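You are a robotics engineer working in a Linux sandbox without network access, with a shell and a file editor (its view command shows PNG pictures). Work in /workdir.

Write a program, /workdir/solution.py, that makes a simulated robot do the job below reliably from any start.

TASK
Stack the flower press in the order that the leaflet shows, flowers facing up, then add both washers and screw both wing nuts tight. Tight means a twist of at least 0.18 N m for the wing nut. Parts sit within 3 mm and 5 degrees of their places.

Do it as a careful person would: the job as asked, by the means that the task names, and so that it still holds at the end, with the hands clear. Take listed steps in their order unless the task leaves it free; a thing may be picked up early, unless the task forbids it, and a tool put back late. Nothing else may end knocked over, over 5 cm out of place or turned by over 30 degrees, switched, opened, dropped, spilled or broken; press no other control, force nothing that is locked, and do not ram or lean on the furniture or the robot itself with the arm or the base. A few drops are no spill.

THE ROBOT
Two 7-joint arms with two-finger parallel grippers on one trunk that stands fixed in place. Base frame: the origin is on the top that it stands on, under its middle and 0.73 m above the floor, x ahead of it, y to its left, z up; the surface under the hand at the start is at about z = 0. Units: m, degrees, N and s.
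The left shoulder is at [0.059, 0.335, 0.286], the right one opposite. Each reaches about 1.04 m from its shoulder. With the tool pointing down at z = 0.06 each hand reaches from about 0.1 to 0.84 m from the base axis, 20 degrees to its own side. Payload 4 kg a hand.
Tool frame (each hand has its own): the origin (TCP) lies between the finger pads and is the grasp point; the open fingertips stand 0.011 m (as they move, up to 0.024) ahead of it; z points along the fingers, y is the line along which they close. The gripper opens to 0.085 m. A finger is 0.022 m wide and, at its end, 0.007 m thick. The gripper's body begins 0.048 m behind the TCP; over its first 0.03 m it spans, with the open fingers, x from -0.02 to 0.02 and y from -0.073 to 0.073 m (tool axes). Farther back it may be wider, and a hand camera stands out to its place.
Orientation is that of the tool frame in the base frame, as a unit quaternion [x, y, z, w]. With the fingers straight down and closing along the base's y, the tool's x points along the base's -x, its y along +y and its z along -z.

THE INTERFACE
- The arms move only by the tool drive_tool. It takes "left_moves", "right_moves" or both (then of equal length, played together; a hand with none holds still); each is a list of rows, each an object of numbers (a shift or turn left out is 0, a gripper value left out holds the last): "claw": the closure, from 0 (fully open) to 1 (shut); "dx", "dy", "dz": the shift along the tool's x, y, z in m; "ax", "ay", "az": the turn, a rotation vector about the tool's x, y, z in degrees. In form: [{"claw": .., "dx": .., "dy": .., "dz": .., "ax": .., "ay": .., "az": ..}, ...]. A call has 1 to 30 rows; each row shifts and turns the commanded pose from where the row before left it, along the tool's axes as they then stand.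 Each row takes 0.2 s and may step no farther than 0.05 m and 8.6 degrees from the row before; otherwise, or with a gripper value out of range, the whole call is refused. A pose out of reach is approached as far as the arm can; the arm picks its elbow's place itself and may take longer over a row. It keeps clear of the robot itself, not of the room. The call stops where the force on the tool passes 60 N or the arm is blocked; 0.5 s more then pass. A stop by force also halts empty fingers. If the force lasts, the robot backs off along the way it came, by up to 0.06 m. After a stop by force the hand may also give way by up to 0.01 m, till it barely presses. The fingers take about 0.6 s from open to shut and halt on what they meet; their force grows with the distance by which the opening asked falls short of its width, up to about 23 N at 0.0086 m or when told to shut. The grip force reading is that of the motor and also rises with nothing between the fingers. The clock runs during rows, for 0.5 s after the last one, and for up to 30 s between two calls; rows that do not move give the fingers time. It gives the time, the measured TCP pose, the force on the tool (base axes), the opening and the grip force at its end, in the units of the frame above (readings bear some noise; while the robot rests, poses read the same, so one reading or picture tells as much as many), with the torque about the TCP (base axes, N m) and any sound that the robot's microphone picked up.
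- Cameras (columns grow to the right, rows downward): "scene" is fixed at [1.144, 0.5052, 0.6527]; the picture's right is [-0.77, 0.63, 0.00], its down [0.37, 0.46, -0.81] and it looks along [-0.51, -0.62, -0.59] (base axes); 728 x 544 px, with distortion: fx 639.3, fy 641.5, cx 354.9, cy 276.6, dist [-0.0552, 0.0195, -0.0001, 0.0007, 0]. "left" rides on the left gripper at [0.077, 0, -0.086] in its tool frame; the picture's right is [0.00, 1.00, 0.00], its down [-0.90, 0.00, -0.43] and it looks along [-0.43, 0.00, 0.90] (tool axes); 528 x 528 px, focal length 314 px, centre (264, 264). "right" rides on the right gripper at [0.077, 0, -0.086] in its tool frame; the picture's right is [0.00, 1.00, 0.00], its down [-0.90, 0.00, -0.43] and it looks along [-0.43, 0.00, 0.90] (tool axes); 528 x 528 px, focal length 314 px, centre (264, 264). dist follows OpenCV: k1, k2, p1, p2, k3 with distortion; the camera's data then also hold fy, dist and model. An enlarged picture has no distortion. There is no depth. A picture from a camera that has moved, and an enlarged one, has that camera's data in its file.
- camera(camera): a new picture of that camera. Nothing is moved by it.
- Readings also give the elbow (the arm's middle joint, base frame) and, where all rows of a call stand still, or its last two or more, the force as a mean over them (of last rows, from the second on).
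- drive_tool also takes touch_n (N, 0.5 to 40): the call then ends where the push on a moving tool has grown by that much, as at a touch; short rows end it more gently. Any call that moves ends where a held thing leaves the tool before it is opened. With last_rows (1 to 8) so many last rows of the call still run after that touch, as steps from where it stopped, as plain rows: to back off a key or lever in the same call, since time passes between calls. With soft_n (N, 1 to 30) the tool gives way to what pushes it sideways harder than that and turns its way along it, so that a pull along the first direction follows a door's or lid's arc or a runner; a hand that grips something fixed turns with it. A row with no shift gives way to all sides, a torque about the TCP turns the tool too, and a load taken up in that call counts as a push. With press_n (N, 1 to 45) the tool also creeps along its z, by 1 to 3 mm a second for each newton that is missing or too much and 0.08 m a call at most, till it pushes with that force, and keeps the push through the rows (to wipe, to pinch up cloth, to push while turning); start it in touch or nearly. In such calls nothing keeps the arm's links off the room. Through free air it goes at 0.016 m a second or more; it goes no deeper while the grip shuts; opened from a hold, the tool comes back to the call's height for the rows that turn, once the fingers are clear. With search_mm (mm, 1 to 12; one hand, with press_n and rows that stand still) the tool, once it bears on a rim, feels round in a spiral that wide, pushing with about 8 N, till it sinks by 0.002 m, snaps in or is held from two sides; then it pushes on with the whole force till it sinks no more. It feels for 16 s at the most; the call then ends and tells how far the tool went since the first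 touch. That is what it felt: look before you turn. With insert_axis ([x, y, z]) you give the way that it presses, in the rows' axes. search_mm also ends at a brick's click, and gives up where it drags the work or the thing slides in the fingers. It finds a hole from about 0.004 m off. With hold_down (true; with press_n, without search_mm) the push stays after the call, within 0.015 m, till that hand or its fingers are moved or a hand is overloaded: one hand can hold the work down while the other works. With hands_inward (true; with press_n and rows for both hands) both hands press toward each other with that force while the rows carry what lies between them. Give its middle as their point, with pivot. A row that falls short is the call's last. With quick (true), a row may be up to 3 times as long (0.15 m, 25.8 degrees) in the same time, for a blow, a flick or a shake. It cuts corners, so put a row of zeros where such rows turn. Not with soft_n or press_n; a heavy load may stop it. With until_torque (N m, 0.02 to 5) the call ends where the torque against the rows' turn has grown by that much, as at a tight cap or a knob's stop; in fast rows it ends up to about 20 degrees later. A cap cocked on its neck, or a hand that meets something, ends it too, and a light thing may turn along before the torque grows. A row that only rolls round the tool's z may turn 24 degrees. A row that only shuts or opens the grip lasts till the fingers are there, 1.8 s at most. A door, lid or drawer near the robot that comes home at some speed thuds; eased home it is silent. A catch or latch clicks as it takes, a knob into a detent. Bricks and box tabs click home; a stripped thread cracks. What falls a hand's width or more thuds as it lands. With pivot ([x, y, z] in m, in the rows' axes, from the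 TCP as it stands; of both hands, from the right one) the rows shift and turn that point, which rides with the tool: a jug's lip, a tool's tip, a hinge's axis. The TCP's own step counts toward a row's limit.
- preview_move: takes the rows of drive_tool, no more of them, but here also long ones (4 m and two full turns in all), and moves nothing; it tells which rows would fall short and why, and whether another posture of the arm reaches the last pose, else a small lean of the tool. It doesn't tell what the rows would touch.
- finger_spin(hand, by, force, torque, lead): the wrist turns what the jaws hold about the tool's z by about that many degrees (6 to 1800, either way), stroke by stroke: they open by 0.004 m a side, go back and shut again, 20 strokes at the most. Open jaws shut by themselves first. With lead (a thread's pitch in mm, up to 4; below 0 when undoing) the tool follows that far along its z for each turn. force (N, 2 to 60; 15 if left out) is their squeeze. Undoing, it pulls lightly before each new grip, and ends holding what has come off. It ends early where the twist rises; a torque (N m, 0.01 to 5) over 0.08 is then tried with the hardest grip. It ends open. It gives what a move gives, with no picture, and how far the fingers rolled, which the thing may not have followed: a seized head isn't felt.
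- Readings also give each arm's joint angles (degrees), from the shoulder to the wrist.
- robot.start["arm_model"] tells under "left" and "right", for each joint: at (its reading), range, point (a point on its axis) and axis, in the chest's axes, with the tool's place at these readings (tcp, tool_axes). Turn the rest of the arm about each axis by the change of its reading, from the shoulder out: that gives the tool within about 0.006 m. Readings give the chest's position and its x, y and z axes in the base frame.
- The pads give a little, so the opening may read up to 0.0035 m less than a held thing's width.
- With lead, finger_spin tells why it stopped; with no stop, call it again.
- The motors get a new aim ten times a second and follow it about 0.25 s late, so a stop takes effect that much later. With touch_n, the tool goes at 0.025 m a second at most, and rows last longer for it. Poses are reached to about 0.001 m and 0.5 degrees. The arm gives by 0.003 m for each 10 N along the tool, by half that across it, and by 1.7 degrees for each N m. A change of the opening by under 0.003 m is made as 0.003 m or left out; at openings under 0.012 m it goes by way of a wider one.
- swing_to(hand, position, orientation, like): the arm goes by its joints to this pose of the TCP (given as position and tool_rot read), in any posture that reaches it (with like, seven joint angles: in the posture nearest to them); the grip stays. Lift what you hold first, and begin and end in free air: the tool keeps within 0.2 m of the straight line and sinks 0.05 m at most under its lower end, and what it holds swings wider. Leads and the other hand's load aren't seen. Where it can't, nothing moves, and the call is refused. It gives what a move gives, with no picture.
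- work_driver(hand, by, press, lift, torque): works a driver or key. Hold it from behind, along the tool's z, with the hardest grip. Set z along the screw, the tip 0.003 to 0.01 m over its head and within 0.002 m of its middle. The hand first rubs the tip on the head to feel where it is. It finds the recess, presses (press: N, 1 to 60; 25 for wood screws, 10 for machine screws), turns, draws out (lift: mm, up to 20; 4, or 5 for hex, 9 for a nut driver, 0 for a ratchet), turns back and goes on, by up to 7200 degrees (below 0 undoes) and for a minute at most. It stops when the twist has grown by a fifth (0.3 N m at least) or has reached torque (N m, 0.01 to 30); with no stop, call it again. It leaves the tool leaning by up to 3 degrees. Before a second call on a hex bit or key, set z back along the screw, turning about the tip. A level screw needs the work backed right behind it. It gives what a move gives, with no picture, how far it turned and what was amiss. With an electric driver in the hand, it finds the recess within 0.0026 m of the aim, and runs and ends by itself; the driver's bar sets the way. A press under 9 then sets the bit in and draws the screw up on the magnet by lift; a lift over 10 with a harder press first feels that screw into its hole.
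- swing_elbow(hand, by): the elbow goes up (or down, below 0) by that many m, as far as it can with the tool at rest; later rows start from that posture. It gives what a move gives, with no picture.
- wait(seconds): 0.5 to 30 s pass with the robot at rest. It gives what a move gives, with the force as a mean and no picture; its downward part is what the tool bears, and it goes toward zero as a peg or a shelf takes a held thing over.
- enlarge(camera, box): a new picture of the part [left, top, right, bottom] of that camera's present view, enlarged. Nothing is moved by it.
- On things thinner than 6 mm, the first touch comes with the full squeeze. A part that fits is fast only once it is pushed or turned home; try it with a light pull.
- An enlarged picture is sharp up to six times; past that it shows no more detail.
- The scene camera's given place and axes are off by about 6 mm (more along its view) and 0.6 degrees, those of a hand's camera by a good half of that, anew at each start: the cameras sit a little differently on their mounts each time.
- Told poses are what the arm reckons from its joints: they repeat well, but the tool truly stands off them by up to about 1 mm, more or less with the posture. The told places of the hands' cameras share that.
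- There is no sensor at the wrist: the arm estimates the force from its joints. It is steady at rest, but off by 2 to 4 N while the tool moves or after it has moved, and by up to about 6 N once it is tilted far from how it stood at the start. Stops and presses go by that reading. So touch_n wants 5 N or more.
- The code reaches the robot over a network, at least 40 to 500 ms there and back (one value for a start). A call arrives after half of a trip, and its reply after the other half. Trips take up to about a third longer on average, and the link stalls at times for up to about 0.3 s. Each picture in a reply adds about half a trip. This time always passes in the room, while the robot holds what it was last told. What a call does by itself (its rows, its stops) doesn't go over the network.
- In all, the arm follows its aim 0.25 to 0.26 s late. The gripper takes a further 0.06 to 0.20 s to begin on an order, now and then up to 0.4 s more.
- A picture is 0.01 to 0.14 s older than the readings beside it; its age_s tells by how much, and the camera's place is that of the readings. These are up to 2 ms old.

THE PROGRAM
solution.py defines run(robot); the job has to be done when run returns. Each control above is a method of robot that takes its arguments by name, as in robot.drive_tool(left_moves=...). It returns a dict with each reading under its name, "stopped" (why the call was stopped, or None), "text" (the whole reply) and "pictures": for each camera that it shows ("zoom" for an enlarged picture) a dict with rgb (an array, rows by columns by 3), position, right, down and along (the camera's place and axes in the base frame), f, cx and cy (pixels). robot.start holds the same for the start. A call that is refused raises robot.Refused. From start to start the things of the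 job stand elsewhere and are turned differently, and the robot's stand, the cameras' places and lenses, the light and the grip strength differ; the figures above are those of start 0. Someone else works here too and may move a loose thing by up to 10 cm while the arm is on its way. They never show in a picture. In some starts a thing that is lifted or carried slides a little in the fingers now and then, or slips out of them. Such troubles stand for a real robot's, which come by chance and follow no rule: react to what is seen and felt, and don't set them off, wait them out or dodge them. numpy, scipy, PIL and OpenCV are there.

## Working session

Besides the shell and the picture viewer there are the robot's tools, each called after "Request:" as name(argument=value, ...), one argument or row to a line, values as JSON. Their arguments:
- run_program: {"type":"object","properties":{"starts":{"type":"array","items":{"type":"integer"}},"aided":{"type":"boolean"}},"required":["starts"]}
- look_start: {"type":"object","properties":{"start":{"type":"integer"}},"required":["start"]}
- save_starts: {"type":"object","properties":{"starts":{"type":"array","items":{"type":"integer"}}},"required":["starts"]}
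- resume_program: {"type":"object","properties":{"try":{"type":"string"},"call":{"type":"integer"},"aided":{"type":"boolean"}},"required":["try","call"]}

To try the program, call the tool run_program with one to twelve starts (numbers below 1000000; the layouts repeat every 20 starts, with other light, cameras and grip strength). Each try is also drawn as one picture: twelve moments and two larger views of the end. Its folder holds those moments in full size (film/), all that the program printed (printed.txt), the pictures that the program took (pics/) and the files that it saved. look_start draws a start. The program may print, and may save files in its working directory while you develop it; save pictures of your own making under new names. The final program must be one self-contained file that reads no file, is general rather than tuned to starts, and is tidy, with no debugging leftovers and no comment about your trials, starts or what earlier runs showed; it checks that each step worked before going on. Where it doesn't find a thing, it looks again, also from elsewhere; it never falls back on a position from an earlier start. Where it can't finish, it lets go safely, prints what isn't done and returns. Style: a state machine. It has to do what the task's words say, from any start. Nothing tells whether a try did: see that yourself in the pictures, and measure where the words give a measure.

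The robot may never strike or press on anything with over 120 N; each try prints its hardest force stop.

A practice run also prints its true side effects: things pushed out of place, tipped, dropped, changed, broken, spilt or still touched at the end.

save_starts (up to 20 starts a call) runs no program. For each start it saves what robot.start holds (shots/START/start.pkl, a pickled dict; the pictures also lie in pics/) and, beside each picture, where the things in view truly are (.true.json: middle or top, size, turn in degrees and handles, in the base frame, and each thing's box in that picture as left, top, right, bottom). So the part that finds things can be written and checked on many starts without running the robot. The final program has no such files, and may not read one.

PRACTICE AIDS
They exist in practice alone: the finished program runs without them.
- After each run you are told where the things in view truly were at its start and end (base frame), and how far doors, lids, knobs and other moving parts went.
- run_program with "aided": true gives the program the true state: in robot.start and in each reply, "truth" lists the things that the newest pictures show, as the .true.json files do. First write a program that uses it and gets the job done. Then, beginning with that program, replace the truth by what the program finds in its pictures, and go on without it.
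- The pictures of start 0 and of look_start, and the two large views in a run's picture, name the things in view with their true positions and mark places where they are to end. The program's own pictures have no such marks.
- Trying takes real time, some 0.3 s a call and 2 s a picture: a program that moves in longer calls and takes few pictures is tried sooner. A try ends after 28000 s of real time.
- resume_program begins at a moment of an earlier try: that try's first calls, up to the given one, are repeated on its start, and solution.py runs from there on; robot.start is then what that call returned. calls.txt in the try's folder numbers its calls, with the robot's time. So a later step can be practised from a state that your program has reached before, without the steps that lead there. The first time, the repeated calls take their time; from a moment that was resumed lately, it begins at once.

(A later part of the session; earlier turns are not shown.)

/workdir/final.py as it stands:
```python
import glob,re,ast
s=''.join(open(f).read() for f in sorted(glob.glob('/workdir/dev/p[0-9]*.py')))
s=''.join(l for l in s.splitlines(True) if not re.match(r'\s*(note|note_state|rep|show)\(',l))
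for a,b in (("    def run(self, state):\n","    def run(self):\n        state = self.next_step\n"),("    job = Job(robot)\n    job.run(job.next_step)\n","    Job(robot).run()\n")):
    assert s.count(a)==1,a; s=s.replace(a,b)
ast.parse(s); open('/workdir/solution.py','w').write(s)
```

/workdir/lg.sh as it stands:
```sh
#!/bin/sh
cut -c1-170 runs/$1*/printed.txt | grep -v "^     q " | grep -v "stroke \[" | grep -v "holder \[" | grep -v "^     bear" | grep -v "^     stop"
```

```bash
cd /workdir; for d in runs/054_*; do r=$(basename $d); echo "== $r"; ./lg.sh $r | grep -E "grasp|Setback|wriggled|over the bolt|wedged|> put_down|STEP" | cut -c1-125; done
```

```text
== 054_start2001
     grasp r p [681.8   2.7  40.4] [-29.9  37.4] err [ 0.3 -0.5  3.2] F [0.1, -1.7, 6.6] w 0.0165  
Setback: the washer slipped out of the fingers.
     grasp r p [489.8 194.3  40.5] [-30.1  37.5] err [-0.2  1.   3.3] F [-1.8, -0.8, 6.6] w 0.0165  
     over the bolt 0.516 68.126 0.966
     STEP DONE 1 job88.pkl
     grasp r p [463.2 114.8  32.1] [-40.4  46. ] err [-0.8  0.4  2.8] F [-1.5, -0.1, 6.0] w 0.0  
Setback: the fingers missed the washer.
Setback: the fingers met something beside the washer.
     grasp r p [468.1 101.6  33.9] [ 0.1 46.2] err [-0.5  0.7  1.8] F [-0.6, -1.1, 4.2] w 0.0  
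Setback: the fingers missed the washer.
     grasp l p [474.1  92.8  35.1] [29.9 37.4] err [-0.1  1.5  2. ] F [1.2, -0.9, 5.7] w 0.0  
Setback: the fingers missed the washer.
     grasp l p [475.5  89.3  34.3] [30.1 37.3] err [0.2 0.2 3.3] F [-0.5, 0.7, 7.6] w 0.0165  
     over the bolt 0.414 68.073 0.915
     STEP DONE 2 job188.pkl
     wedged l p [429.3  98.1  36.4] [-160.8    0.2] err [-0.3 -0.4 -0.5] F [-0.8, 0.3, -0.8] w 0.0129  
     grasp l p [419.   94.8  34.8] [-145.8   -0.1] err [ 0.3 -0.2 -0.2] F [0.9, -0.3, -0.6] w 0.0137  
     STEP DONE 3 job216.pkl
     wedged r p [ 574.3 -120.4   37.4] [43.7 -0.3] err [0.  0.  0.1] F [-0.5, 1.8, 1.1] w 0.0129  
     grasp r p [ 566.3 -127.8   35.1] [60.8  0.2] err [-0.5 -0.1  0.2] F [-1.7, 2.0, 1.1] w 0.0137  
     STEP DONE 4 job257.pkl
== 054_start2002
     grasp r p [ 533.3 -243.1   40.1] [80.  46.2] err [ 0.7 -0.1  3.3] F [-1.5, 0.3, 5.1] w 0.0167  
     over the bolt 0.494 68.645 0.933
     STEP DONE 1 job68.pkl
     grasp l p [533.8  43.4  39.6] [-90.  46.] err [-1.3 -0.2  3.2] F [-0.2, 1.6, 7.2] w 0.0  
Setback: the fingers missed the washer.
     grasp l p [539.5  28.6  32.5] [-100.4   46.3] err [-0.5 -0.8  2.8] F [-0.1, 4.5, 6.8] w 0.0  
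Setback: the fingers missed the washer.
     grasp l p [537.3  14.5  32.6] [-110.2   46.1] err [ 0.5 -0.3  3. ] F [0.5, 3.0, 5.5] w 0.0  
Setback: the fingers missed the washer.
     grasp l p [520.7  -8.5  32.9] [20.  46.4] err [0.1 1.4 3.4] F [0.7, -1.2, 5.5] w 0.0167  
     over the bolt 0.651 68.207 0.833
     STEP DONE 2 job147.pkl
     wedged l p [468.9   1.3  37. ] [-57.5   0.1] err [0.2 0.1 0.3] F [0.5, 1.0, -0.5] w 0.0128  
     grasp l p [462.3  12.3  34.8] [-78.6   0. ] err [-0.4  0.1 -0.7] F [0.2, 1.5, -0.5] w 0.0136  
     STEP DONE 3 job175.pkl
     wedged r p [ 480.7 -250.    37.9] [52.   0.1] err [ 0.4 -0.2  0.9] F [-1.2, -0.5, 0.6] w 0.0128  
     grasp r p [ 487.8 -241.2   35.1] [29.9 -0. ] err [ 0.1 -0.   0. ] F [-2.7, -0.7, 0.8] w 0.0136  
     STEP DONE 4 job219.pkl
== 054_start2018
     grasp l p [423.1 120.1  35.4] [-140.1    0.1] err [-0.7 -0.  -0.2] F [0.8, 0.4, 0.2] w 0.0176  
     over the bolt 0.567 68.35 0.862
     STEP DONE 1 job68.pkl
     grasp l p [617.5 -62.   33.8] [-109.7   46.1] err [-0.1 -0.1  0.2] F [-0.1, 1.1, -0.9] w 0.0163  
     over the bolt 0.589 68.015 0.914
     STEP DONE 2 job90.pkl
     wedged l p [445.3  56.8  36.7] [-113.3    0.4] err [ 0.   0.1 -0.2] F [0.0, -1.1, -0.5] w 0.0128  
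     grasp l p [448.8  66.7  35.1] [-128.9    0.3] err [-0.5 -0.2 -0. ] F [1.0, 0.2, -0.1] w 0.0134  
     STEP DONE 3 job122.pkl
     wedged r p [ 464.6 -182.8   36.2] [40.5 -0.4] err [-0.   0.6 -0.4] F [-0.3, 1.5, 1.6] w 0.0128  
     grasp r p [ 473.2 -174.7   34.5] [54.3  0.2] err [-0.5  0.5 -0.8] F [-0.4, 0.9, 0.8] w 0.0134  
     STEP DONE 4 job172.pkl
== 054_start2019
     grasp r p [540.7 -66.8  41. ] [-40.2  36.9] err [ 0.6 -0.1  3.4] F [-1.2, -1.2, 6.4] w 0.0164  
     over the bolt 0.576 68.855 0.95
     STEP DONE 1 job65.pkl
     grasp l p [360.  126.3  33.3] [-139.7   46.1] err [-1.3 -0.6  0.1] F [2.3, 1.1, -2.5] w 0.0177  
     over the bolt 0.525 68.64 0.898
     STEP DONE 2 job92.pkl
     grasp l p [401.8 186.3  38.7] [-74.3   0.3] err [-1.9 -2.8  6.6] F [-5.4, -1.2, 17.1] w 0.0127  
> put_down ('nut', 1) t 194.2 n 107 cpu 23
Setback: the nut slipped out of the fingers.
     grasp r p [316.9  85.2  35.1] [-47.   -0.2] err [ 0.3 -0.2  0.6] F [0.5, -0.4, 2.2] w 0.0135  
     STEP DONE 3 job132.pkl
     wedged r p [ 460.8 -186.7   37.1] [92.1 -0.3] err [-0.1  0.2 -0.1] F [-0.6, -0.2, -0.4] w 0.0127  
     grasp r p [ 461.1 -197.4   34.9] [113.5   0.3] err [-0.4  0.3  0.1] F [0.5, 0.1, 1.9] w 0.0135  
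     STEP DONE 4 job182.pkl
```

```bash
cd /workdir && cp -r dev dev_ctx16 && python3 final.py && python3 /tmp/lint.py; wc solution.py; awk 'length>120' solution.py | wc -l; cp solution.py final_v3.py; ls
```

```text
unused globals ['run']
unread attrs []
unknown attrs {'PITCH'}
default never overridden wriggle radius
default never overridden wriggle push
  2497  14639 125270 solution.py
0
__pycache__
build.sh
dev
dev_ctx11
dev_ctx12a
dev_ctx12b
dev_ctx13
dev_ctx14
dev_ctx15
dev_ctx16
dev_ctx3
dev_ctx4
dev_ctx5
dev_ctx6
dev_ctx7
dev_ctx8
dev_ctx9
emb.sh
final.py
final_v1.py
final_v2.py
final_v3.py
lg.sh
mont.py
pics
res.sh
res2.sh
runs
shots
sm.sh
solution.py
start0
summ.py
t.py
v
```

```bash
cd /workdir && sed -n 1,560p solution.py
```

```text
"""Assemble a flower press with a two-armed robot.

The leaflet gives the order of the sheets. Each sheet, the lid and the washers are
threaded onto the two bolts of the base; each wing nut is stood up, set on its bolt
and turned until it is tight. The file holds, in this order: geometry, vision, the
arms, and the state machine that does the job.
"""
import copy
import itertools
from collections import Counter
from dataclasses import dataclass
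from functools import partial

import cv2
import numpy as np
from scipy.optimize import least_squares
from scipy.spatial.transform import Rotation

# The kit; lengths are in metres.
PLATE_SIZE = (0.160, 0.055)
HOLE_X = 0.066
HOLE_RADIUS = 0.0038
FLOWERS = ("fern", "poppy", "marigold", "lavender")
KIT = (*FLOWERS, *5 * ["spacer"], "lid")
THICKNESS = {"base": 0.014, "lid": 0.012, "spacer": 0.004, **dict.fromkeys(FLOWERS, 0.0025)}
BOARD_SIZE = (0.76, 0.33)
BOARD_COLOUR = (110, 128, 142)
BOARD_Z = 0.008
RAIL_Z = 0.015
BOLT_TOP_Z = 0.074
BOLT_RADIUS = 0.003
BOLT_FLAT_RADIUS = 0.002
BOLT_CHAMFER = 0.0012
WASHER_RADIUS = 0.009
WASHER_BORE = 0.0033
WASHER_THICKNESS = 0.0016
HUB_RADIUS = 0.0067
HUB_BORE = 0.0034
HUB_HEIGHT = 0.009
WING_RADIUS = 0.017
WING_TIP = 0.012
NUT_HEIGHT = 0.0186
THREAD_PITCH = 0.001
WING_OUTLINE = 0.001 * np.array([(6.7, 1.5), (9.2, 2.2), (16.5, 10.5), (16.9, 12.0), (16.2, 16.0),
                                 (14.9, 17.9), (13.0, 18.6), (9.7, 18.0), (8.6, 16.8), (5.2, 9.0)])
LEAFLET_SIZE = (0.420, 0.3035)
LEAFLET_SLOPE = np.radians(60.0)
LEAFLET_CELL = (0.0803, 0.088)
LEAFLET_TOP_ROW = 0.0765

UP = np.array([0.0, 0.0, 1.0])


class Setback(Exception):
    """A step did not work out; the state machine decides how to go on."""


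# ---------------------------------------------------------------- geometry

def unit(v):
    return v / np.maximum(np.linalg.norm(v, axis=-1, keepdims=True), 1e-12)


def wrap(angle, period=360.0):
    return (angle + period / 2) % period - period / 2


def heading(angle):
    """Level unit vector at an angle (degrees) from the base's x."""
    a = np.radians(angle)
    return np.stack([np.cos(a), np.sin(a), np.zeros_like(a)], axis=-1)


def bearing(v):
    return float(np.degrees(np.arctan2(v[1], v[0])))


def at_height(point, z):
    return np.array([point[0], point[1], z])


def gap(a, b):
    """Level distance between two points."""
    return float(np.hypot(a[0] - b[0], a[1] - b[1]))


def rigid(rotation, origin):
    frame = np.eye(4)
    frame[:3, :3], frame[:3, 3] = rotation, origin
    return frame


def level_frame(origin, yaw):
    return rigid(Rotation.from_euler("z", yaw, degrees=True).as_matrix(), origin)


def translated(frame, shift):
    return rigid(frame[:3, :3], frame[:3, 3] + shift)


def nudge(step):
    """Frame for a small shift (m) and rotation vector (radians)."""
    return rigid(cv2.Rodrigues(np.array(step[3:6], float))[0], step[:3])


def apply(frame, points):
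    return np.asarray(points) @ frame[:3, :3].T + frame[:3, 3]


def invert(frame):
    return rigid(frame[:3, :3].T, -frame[:3, :3].T @ frame[:3, 3])


def tilt_of(frame):
    return float(np.degrees(np.arccos(np.clip(frame[2, 2], -1, 1))))


def box_corners(xs, ys, zs):
    return np.array(list(itertools.product(xs, ys, zs)))


def ring(radius, count, z=0.0):
    """Points on a circle about the z axis, and their outward normals."""
    normals = heading(np.arange(count) * 360.0 / count)
    return normals * radius + z * UP, normals


def fingertip_reach(opening):
    """How far the fingertips stand ahead of the TCP; they swing forward as they close."""
    return float(np.interp(opening, [0.0, 0.017, 0.034, 0.055, 0.07, 0.085],
                           [0.0240, 0.0238, 0.0227, 0.0196, 0.0160, 0.0110]))


# ---------------------------------------------------------------- vision

def balanced(rgb, gains):
    """Colours with a cast taken out; a channel that was burnt out is made as bright as the brightest."""
    burnt, rgb = np.clip((rgb - 235) / 18, 0, 1), rgb * np.float32(gains)
    return rgb + burnt * (rgb.max(-1, keepdims=True) - rgb)


class View:
    """A picture with the camera that took it. `mount` corrects the camera's told place, `gains` its colours."""

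    def __init__(self, picture, mount=None, gains=1.0):
        axes = np.column_stack([picture["right"], picture["down"], picture["along"]])
        self.told = rigid(Rotation.from_matrix(axes).as_matrix(), picture["position"])
        self.mount = np.eye(4) if mount is None else mount
        self.focal = np.array([picture["f"], picture.get("fy", picture["f"])], float)
        self.centre = np.array([picture["cx"], picture["cy"]], float)
        self.dist = picture.get("dist")
        self.rgb = balanced(cv2.GaussianBlur(np.asarray(picture["rgb"], np.float32), (0, 0), 0.7), gains)
        self.size = np.array(self.rgb.shape[1::-1])
        self.clear = np.ones(self.rgb.shape[:2], np.float32)
        self.tool = None

    @property
    def frame(self):
        return self.told @ self.mount

    def project(self, points):
        local = apply(invert(self.frame), points)
        flat = local[..., :2] / np.maximum(local[..., 2:], 1e-3)
        if self.dist is not None:
            r2 = np.minimum((flat ** 2).sum(-1, keepdims=True), 1.0)
            flat = flat * (1 + self.dist[0] * r2 + self.dist[1] * r2 ** 2)
        return flat * self.focal + self.centre

    def pixels_per_metre(self, point):
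        return self.focal[0] / max(apply(invert(self.frame), point)[2], 0.02)

    def at_level(self, point, z):
        """The place at another height that lies on the same line of sight as a point."""
        eye = self.frame[:3, 3]
        return eye + (point - eye) * (eye[2] - z) / (eye[2] - point[2])

    def settle(self, frame, z, tolerance):
        """One picture tells little of distance: a fitted frame that is near an expected height is put at it."""
        return rigid(frame[:3, :3], self.at_level(frame[:3, 3], z)) if abs(frame[2, 3] - z) < tolerance else frame

    def without(self, *bodies):
        """The same picture, but searches leave out what lies behind the convex bodies with these corners."""
        view = copy.copy(self)
        view.clear = self.clear.copy()
        for corners in bodies:
            outline = np.clip(self.project(corners), -2e4, 2e4).astype(np.int32)
            cv2.fillConvexPoly(view.clear, cv2.convexHull(outline), 0.0)
        return view

    def sample(self, pixels):
        """Colours at a 2-D array of pixel places, and whether each place is in clear view."""
        places = np.clip(pixels - 0.5, -1e4, 1e4).astype(np.float32)
        colours = cv2.remap(self.rgb, places, None, cv2.INTER_LINEAR, borderMode=cv2.BORDER_REPLICATE)
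        return colours, cv2.remap(self.clear, places, None, cv2.INTER_LINEAR) > 0.99

    def sees(self, points):
        return self.sample(self.project(np.atleast_2d(points))[None])[1][0]


class Patch:
    """A picture redrawn to scale on a rectangle in the xy plane of a frame."""

    def __init__(self, view, frame, size, pitch):
        self.frame, self.pitch = frame, pitch
        counts = [int(round(s / pitch / 2)) for s in size]
        self.x, self.y = np.meshgrid(*[np.arange(-n, n + 1) * pitch for n in counts])
        self.points = apply(frame, np.stack([self.x, self.y, 0 * self.x], -1))
        self.rgb, self.seen = view.sample(view.project(self.points))

    def colour(self, where=True):
        chosen = self.seen & where
        return np.median(self.rgb[chosen], axis=0) if chosen.any() else np.zeros(3)


def log_colour(rgb):
    return np.log(rgb + 12.0)


def shifted(image, dx, dy):
    """The image as seen from a place dx, dy pixels farther on."""
    return cv2.warpAffine(image, np.float32([[1, 0, -dx], [0, 1, -dy]]), image.shape[1::-1])


def best_peaks(score, floor, spacing, most):
    """Rows and columns of the highest separate peaks of a score map."""
    score = score.copy()
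    for _ in range(most):
        row, column = np.unravel_index(np.argmax(score), score.shape)
        if score[row, column] < floor:
            return
        yield row, column
        cv2.circle(score, (int(column), int(row)), int(spacing), -1e9, -1)


def find_rectangle(patch, feature, size, contrast):
    """The rectangle of this size inside which the feature stands out most: (score, centre, yaw)."""
    rows, columns = patch.seen.shape
    side = int(np.hypot(rows, columns)) + 2
    length, width = size[0] / patch.pitch, size[1] / patch.pitch
    layers = np.dstack([feature(patch.rgb), patch.seen]).astype(np.float32)
    best = np.full((rows, columns), -1.0, np.float32)
    best_angle = np.zeros((rows, columns))
    for angle in np.arange(0.0, 180.0, 2.0):
        turn = cv2.getRotationMatrix2D(((columns - 1) / 2, (rows - 1) / 2), angle, 1.0)
        turn[:, 2] += (side - columns) / 2, (side - rows) / 2
        turned = cv2.warpAffine(layers, turn, (side, side))
        sides = []
        for dx, dy, span, offset in ((0, 1, (int(length), 1), width / 2), (1, 0, (1, int(width)), length / 2)):
            ahead, behind = shifted(turned, 2 * dx, 2 * dy), shifted(turned, -2 * dx, -2 * dy)
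            rise = (ahead[..., 0] - behind[..., 0]) * (ahead[..., 1] * behind[..., 1] > 0.99)
            rise = cv2.blur(np.clip(rise / contrast, -1, 1), span)
            sides += [shifted(rise, -offset * dx, -offset * dy), -shifted(rise, offset * dx, offset * dy)]
        score = 0.3 * (sides[0] + sides[1]) + 0.2 * (sides[2] + sides[3])
        score = cv2.warpAffine(score, turn, (columns, rows), flags=cv2.INTER_LINEAR | cv2.WARP_INVERSE_MAP)
        best_angle[score > best] = angle
        best = np.maximum(best, score)
    peak = np.unravel_index(best.argmax(), best.shape)
    return float(best[peak]), patch.points[peak], bearing(patch.frame[:3, 0]) + best_angle[peak]


def edge_directions(patch):
    """Cosine and sine of twice each edge's direction, highest on the crest of clear edges."""
    light = log_colour(patch.rgb)
    gx, gy = (cv2.Sobel(light, cv2.CV_32F, *order, scale=0.125) for order in ((1, 0), (0, 1)))
    xx, xy, yy = (gx * gx).sum(-1), (gx * gy).sum(-1), (gy * gy).sum(-1)
    seen = cv2.erode(patch.seen.astype(np.float32), np.ones((3, 3)))
    weight = seen / (0.6 * (xx + yy) + cv2.GaussianBlur(xx + yy, (0, 0), 3.5) + 0.008 ** 2)
    return (xx - yy) * weight, 2 * xy * weight


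def cast_flat(points, eye):
    """Where points appear in the xy plane when seen from the eye."""
    return (eye + (points - eye) * (eye[2] / (eye[2] - points[..., 2:])))[..., :2]


def outline_scores(view, outline, frame, size, pitch, yaws=(0.0,)):
    """Slide an outline over a region of the frame's xy plane; scores are about 1 where edges bear it out.

    Gives the region's patch and, for each place in it, the best score and the yaw that gave it.
    """
    eye = apply(invert(frame), view.frame[:3, 3])
    half = int(np.linalg.norm(cast_flat(outline[0], eye), axis=1).max() / pitch) + 2
    patch = Patch(view, frame, np.add(size, 2 * half * pitch), pitch)
    fields = edge_directions(patch)
    best, best_yaw = np.zeros((2, *patch.seen.shape), np.float32)
    for yaw in yaws:
        flat, ahead = (cast_flat(apply(level_frame(0 * UP, yaw), points), eye) / pitch
                       for points in (outline[0], outline[0] + 1e-4 * outline[2]))
        tx, ty = unit(ahead - flat).T
        score = 0.0
        for field, weights in zip(fields, (ty * ty - tx * tx, -2 * tx * ty)):
            kernel = np.zeros((2 * half + 1, 2 * half + 1), np.float32)
            for corner in itertools.product((0, 1), repeat=2):
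                cells = np.floor(flat).astype(int) + corner
                np.add.at(kernel, tuple((cells + half).T[::-1]), weights * np.prod(1 - np.abs(flat - cells), axis=1))
            score = score + cv2.filter2D(field, -1, kernel / len(flat))
        best_yaw[score > best] = yaw + bearing(frame[:3, 0])
        best = np.maximum(best, score)
    return patch, best * (np.abs(patch.x) <= size[0] / 2) * (np.abs(patch.y) <= size[1] / 2), best_yaw


def seek(view, outline, guess, radius, pitch):
    """The place, level with a guess and near it, where an outline fits best, and its score."""
    patch, score, _ = outline_scores(view, outline, level_frame(guess, 0.0), (2 * radius, 2 * radius), pitch)
    peak = np.unravel_index(score.argmax(), score.shape)
    near = np.hypot(patch.x - patch.x[peak], patch.y - patch.y[peak]) < 4 * pitch
    crest = np.maximum(score - 0.7 * score[peak], 1e-9) * near
    return (patch.points * crest[..., None]).sum((0, 1)) / crest.sum(), float(score[peak])


def match_edges(view, points, normals, reach, feature=None):
    """Look along each outline normal for the edge.

    With a feature, the edge is its steepest outward fall; without, the innermost strong
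    change of colour. Gives the edge pixels, the normals in the picture and which were found.
    """
    pixels = view.project(points)
    tangents = unit(view.project(points + 1e-4 * normals[1]) - pixels)
    across = tangents[:, ::-1] * [1, -1]
    outward = view.project(points + 1e-4 * normals[0]) - pixels
    across *= np.where((across * outward).sum(-1, keepdims=True) < 0, -1, 1)
    scale = view.pixels_per_metre(points.mean(0))
    span = int(max(reach * scale, 2.0) * 2) + 2
    steps = np.arange(-span, span + 1) / 2
    line = pixels[:, None] + steps[None, :, None] * across[:, None]
    looks = [view.sample(line + side * tangents[:, None]) for side in (-1.5, 0.0, 1.5)]
    colours = np.mean([look[0] for look in looks], axis=0)
    if feature is None:
        strength = np.linalg.norm(colours[:, 2:] - colours[:, :-2], axis=-1) / (colours.mean((1, 2))[:, None] + 20)
    else:
        values = feature(colours)
        strength = values[:, :-2] - values[:, 2:]
    inner = strength[:, 1:-1]
    crest = (inner >= strength[:, :-2]) & (inner > strength[:, 2:]) & (inner > 0.035)
    crest &= inner >= (0.45 if feature is None else 0.999) * (inner * crest).max(1, keepdims=True)
    index = crest.argmax(1) + 1
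    before, here, after = (strength[np.arange(len(points)), index + k] for k in (-1, 0, 1))
    offset = steps[index + 1] + 0.25 * (after - before) / np.maximum(2 * here - before - after, 1e-6)
    seen = looks[1][1].all(1)
    return pixels + offset[:, None] * across, across, crest.any(1) & seen, seen


def fit_outline(views, outline, frame, spread, reaches, feature=None):
    """Move a frame until the outline that rides on it lies on the edges in the pictures.

    `outline` is (points, outward normals, tangents) in the frame; `spread` says how far the
    frame may be off along and about its own axes. Gives the frame and its support: the share
    of the outline in sight that edges bear out, or 0 if too little of it is in sight.
    """
    points, directions = outline[0], np.array(outline[1:])
    spread, step = np.asarray(spread, float), np.zeros(6)

    def misses(scaled, matches):
        placed = apply(frame @ nudge(scaled * spread), points)
        return [((view.project(placed) - edge) * across).sum(-1)
                for view, (edge, across, _, _) in zip(views, matches)]

    for reach in reaches:
        now = frame @ nudge(step * spread)
        matches = [match_edges(view, apply(now, points), directions @ now[:3, :3].T, reach, feature)
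                   for view in views]
        slack = [max(0.5, reach * view.pixels_per_metre(now[:3, 3]) / 5) for view in views]

        def residuals(scaled):
            parts = [(miss / s)[match[2]] for miss, s, match in zip(misses(scaled, matches), slack, matches)]
            errors = np.concatenate(parts)
            return np.concatenate([np.sign(errors) * np.sqrt(np.log1p(errors ** 2)), scaled])

        step = least_squares(residuals, step, max_nfev=15).x
    borne = [match[2] & (np.abs(miss) < 2.5 * s) for miss, s, match in zip(misses(step, matches), slack, matches)]
    seen = np.any([match[3] for match in matches], axis=0)
    frame = frame @ nudge(step * spread)
    return frame, float(np.any(borne, axis=0)[seen].mean()) if seen.mean() > 0.35 else 0.0


def rectangle_outline(size, hole_places=()):
    """Edge of a rectangle about the origin, and the rims of the holes in it."""
    x, y = size[0] / 2, size[1] / 2
    pairs = [((t * x, s * y, 0), (0, s, 0)) for s in (1, -1) for t in np.linspace(-0.96, 0.96, 36)]
    pairs += [((s * x, t * y, 0), (s, 0, 0)) for s in (1, -1) for t in np.linspace(-0.9, 0.9, 16)]
    pairs += [(p + (place, 0, 0), -n) for place in hole_places for p, n in zip(*ring(HOLE_RADIUS, 20))]
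    points, normals = np.array(pairs, float).transpose(1, 0, 2)
    return points, normals, np.cross(UP, normals)


def ring_outline(radius, bore=None):
    """Outline of a flat disc, or of a ring if it has a bore."""
    points, normals = ring(radius, 60)
    if bore:
        rim, outward = ring(bore, 30)
        points, normals = np.vstack([points, rim]), np.vstack([normals, -outward])
    return points, normals, np.cross(UP, normals)


# ---------------------------------------------------------------- the board and the leaflet

def blueness(rgb):
    return log_colour(rgb) @ np.float32([0.0, -1.0, 1.0])


def whiteness(rgb):
    return log_colour(rgb).min(-1)


def find_board(view):
    """Frame of the blue board, x along it and y toward the robot."""
    patch = Patch(view, level_frame((0.5, 0.0, BOARD_Z), 0.0), (1.1, 1.4), 0.005)
    score, middle, yaw = find_rectangle(patch, blueness, BOARD_SIZE, 0.12)
    if score < 0.4:
        raise Setback("the board is not in sight")
    return level_frame(middle, yaw if heading(yaw + 90) @ middle < 0 else yaw + 180)


def board_margin(board, points):
    """How far inside the board's edge points lie, as seen from above."""
    return (np.divide(BOARD_SIZE, 2) - np.abs(apply(invert(board), points)[..., :2])).min(-1)


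def board_region(board, spot, size, reach):
    """Frame and size of the part of a square around a spot that reaches no farther than this beyond the board."""
    limit = np.divide(BOARD_SIZE, 2) + reach
    low, high = np.clip(apply(invert(board), spot)[:2] + [[-size / 2], [size / 2]], -limit, limit)
    return rigid(board[:3, :3], at_height(apply(board, (*(low + high) / 2, 0.0)), spot[2])), high - low


def board_colour_in(view, board):
    """The board's colour in a picture; the colours of the parts are judged against it."""
    patch = Patch(view, board, np.subtract(BOARD_SIZE, 0.04), 0.004)
    if patch.seen.sum() < 50:
        return np.float32(BOARD_COLOUR)
    tone = log_colour(patch.rgb) @ np.float32([0.87, -0.13, -0.73])
    return patch.colour(tone < np.percentile(tone[patch.seen], 35))


def colour_gains(view, board):
    """Factors for red, green and blue that give the board its true tint in a picture."""
    gains = BOARD_COLOUR / np.maximum(board_colour_in(view, board), 1.0)
    return gains / np.prod(gains) ** (1 / 3)


class Ground:
    """Where the board is bare, as far as a picture shows it."""

    PITCH = 0.0015

    def __init__(self, view, board):
        self.board = board
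        patch = Patch(view, board, BOARD_SIZE, self.PITCH)
        red, _, blue = np.moveaxis(log_colour(patch.rgb) - log_colour(board_colour_in(view, board)), -1, 0)
        taken = np.uint8(patch.seen & (board_margin(board, patch.points) > 0.01) & (red - blue > 0.3))
        taken = cv2.morphologyEx(taken, cv2.MORPH_OPEN, np.ones((2, 2), np.uint8))
        self.distance = cv2.distanceTransform(1 - taken, cv2.DIST_L2, 5) * self.PITCH

    def clearance(self, points):
        """Level distance from each point to the nearest thing on the board."""
        cells = apply(invert(self.board), points)[..., 1::-1] / self.PITCH + np.array(self.distance.shape) // 2
        cells = np.clip(cells.round().astype(int), 0, np.array(self.distance.shape) - 1)
        return self.distance[cells[..., 0], cells[..., 1]]


def leaflet_sheet(leaflet):
    """Frame in the middle of the printed sheet, from the frame at the middle of its foot."""
    return leaflet @ nudge([0, 0, 0, LEAFLET_SLOPE, 0, 0]) @ level_frame((0, LEAFLET_SIZE[1] / 2, 0), 0.0)


def fit_leaflet(view, leaflet, spread, reaches):
    sheet = leaflet_sheet(np.eye(4))
    points, normals, tangents = rectangle_outline(LEAFLET_SIZE)
    outline = apply(sheet, points), normals @ sheet[:3, :3].T, tangents @ sheet[:3, :3].T
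    return fit_outline([view], outline, leaflet, spread, reaches, whiteness)


def find_leaflet(view, board):
    """Frame of the leaflet, which stands along the edge of the board that is nearer to the robot."""
    fits = []
    for distance in (0.01, 0.05):
        foot = board @ level_frame((0, BOARD_SIZE[1] / 2 + distance, -BOARD_Z), 0.0)
        patch = Patch(view, leaflet_sheet(foot), (0.9, 0.45), 0.004)
        _, centre, _ = find_rectangle(patch, whiteness, LEAFLET_SIZE, 0.25)
        guess = translated(foot, view.at_level(centre, patch.frame[2, 3]) - patch.frame[:3, 3])
        fits.append(fit_leaflet(view, guess, (0.04, 0.04, 0.01, 0.01, 0.01, 0.08), (0.03, 0.02, 0.01, 0.005)))
    frame, support = max(fits, key=lambda fit: fit[1])
    if support < 0.6:
        raise Setback("the leaflet is not in sight")
    return frame


def flower_in(patch, paper, least):
    """The flower that a patch shows on paper of this colour, and its pixels; None if they are too few."""
    red, green, blue = np.moveaxis(log_colour(patch.rgb) - log_colour(paper), -1, 0)
    tints = {"fern": (green - red > 0.07) & (green - blue > 0.12),
             "poppy": (red - green > 0.3) & (np.abs(green - blue) < 0.5 * (red - green)),
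             "marigold": (green - blue > 0.35) & (red > green) & (red - green < 0.45 * (green - blue)),
             "lavender": (blue - green > 0.14) & (red > green)}
    shares = {kind: (tint & patch.seen).mean() * (0.3 if kind == "fern" else 1.0) for kind, tint in tints.items()}
    kind = max(shares, key=shares.get)
    return (kind, tints[kind] & patch.seen) if shares[kind] >= least else (None, None)


def leaflet_cell(step):
    """Middle of a step's picture on the sheet; the steps are counted from 0."""
    row, column = divmod(step, 5)
    return np.array([(column - 2) * LEAFLET_CELL[0], LEAFLET_TOP_ROW - row * LEAFLET_CELL[1], 0.0])


def leaflet_rules():
    """Outline of the lines between the leaflet's steps, where no drawing comes near them."""
    x, y = np.divide(LEAFLET_CELL, 2) - 0.0007
    pairs = [(leaflet_cell(step) + (t, -y, 0), (0, -1, 0)) for step in range(10) for t in np.linspace(-0.012, 0.004, 6)]
    pairs += [(leaflet_cell(step) + (x, t, 0), (1, 0, 0))
              for step in range(10) if step % 5 < 4 for t in (0.017, 0.019, 0.021)]
    points, normals = np.array(pairs, float).transpose(1, 0, 2)
    return points, normals, np.cross(UP, normals)


def read_order(view, leaflet):
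    """The parts that the leaflet's steps lay on the base, from the first to the last."""
    leaflet, _ = fit_leaflet(view, leaflet, (0.01, 0.01, 0.01, 0.01, 0.01, 0.03), (0.008, 0.004, 0.002))
    ruled, support = fit_outline([view], leaflet_rules(), leaflet_sheet(leaflet),
                                 (0.005, 0.005, 0.002, 0.01, 0.01, 0.01), (0.007, 0.004, 0.002), whiteness)
    sheet = ruled if support > 0.75 else leaflet_sheet(leaflet)
    order, redness = [], []
    for step in range(1, len(KIT) + 1):
        cell = sheet @ level_frame(leaflet_cell(step), 0.0)
        paper = Patch(view, cell @ level_frame((-0.008, 0.027, 0.0), 0.0), (0.02, 0.012), 0.001).colour()
        part = Patch(view, cell @ level_frame((0.0, 0.0003 * step - 0.0012, 0.0), -12.0), (0.052, 0.011), 0.0005)
        red, green, blue = log_colour(part.colour(np.abs(part.x) > 0.02)) - log_colour(paper)
        on_paper = red - blue < 0.35
        order.append(flower_in(part, paper, 0.03)[0] if on_paper else "spacer")
        redness.append(0.0 if on_paper else red - green)
    order[int(np.argmax(redness))] = "lid"
    if Counter(order) != Counter(KIT):
        raise Setback("the leaflet cannot be read from here")
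    return order


# ---------------------------------------------------------------- the plates

HOLES = np.array([(HOLE_X, 0.0, 0.0), (-HOLE_X, 0.0, 0.0)])
PLATE_EDGE = rectangle_outline(PLATE_SIZE)
PLATE_EDGE_AND_HOLES = rectangle_outline(PLATE_SIZE, (HOLE_X, -HOLE_X))
MATERIAL = {"base": "wood", "lid": "wood", "spacer": "card", **dict.fromkeys(FLOWERS, "paper")}
GLARING_RED = 225


@dataclass(eq=False)
class Part:
    """A loose part as it was last seen.

    The frame of a plate or washer lies in its top face, a plate's with x toward the head of its
    print. `under` is the kind of plate that lies on it.
    """
    kind: str
    frame: np.ndarray
    score: float = 1.0
    under: str = None
    view: View = None

    @property
    def centre(self):
```

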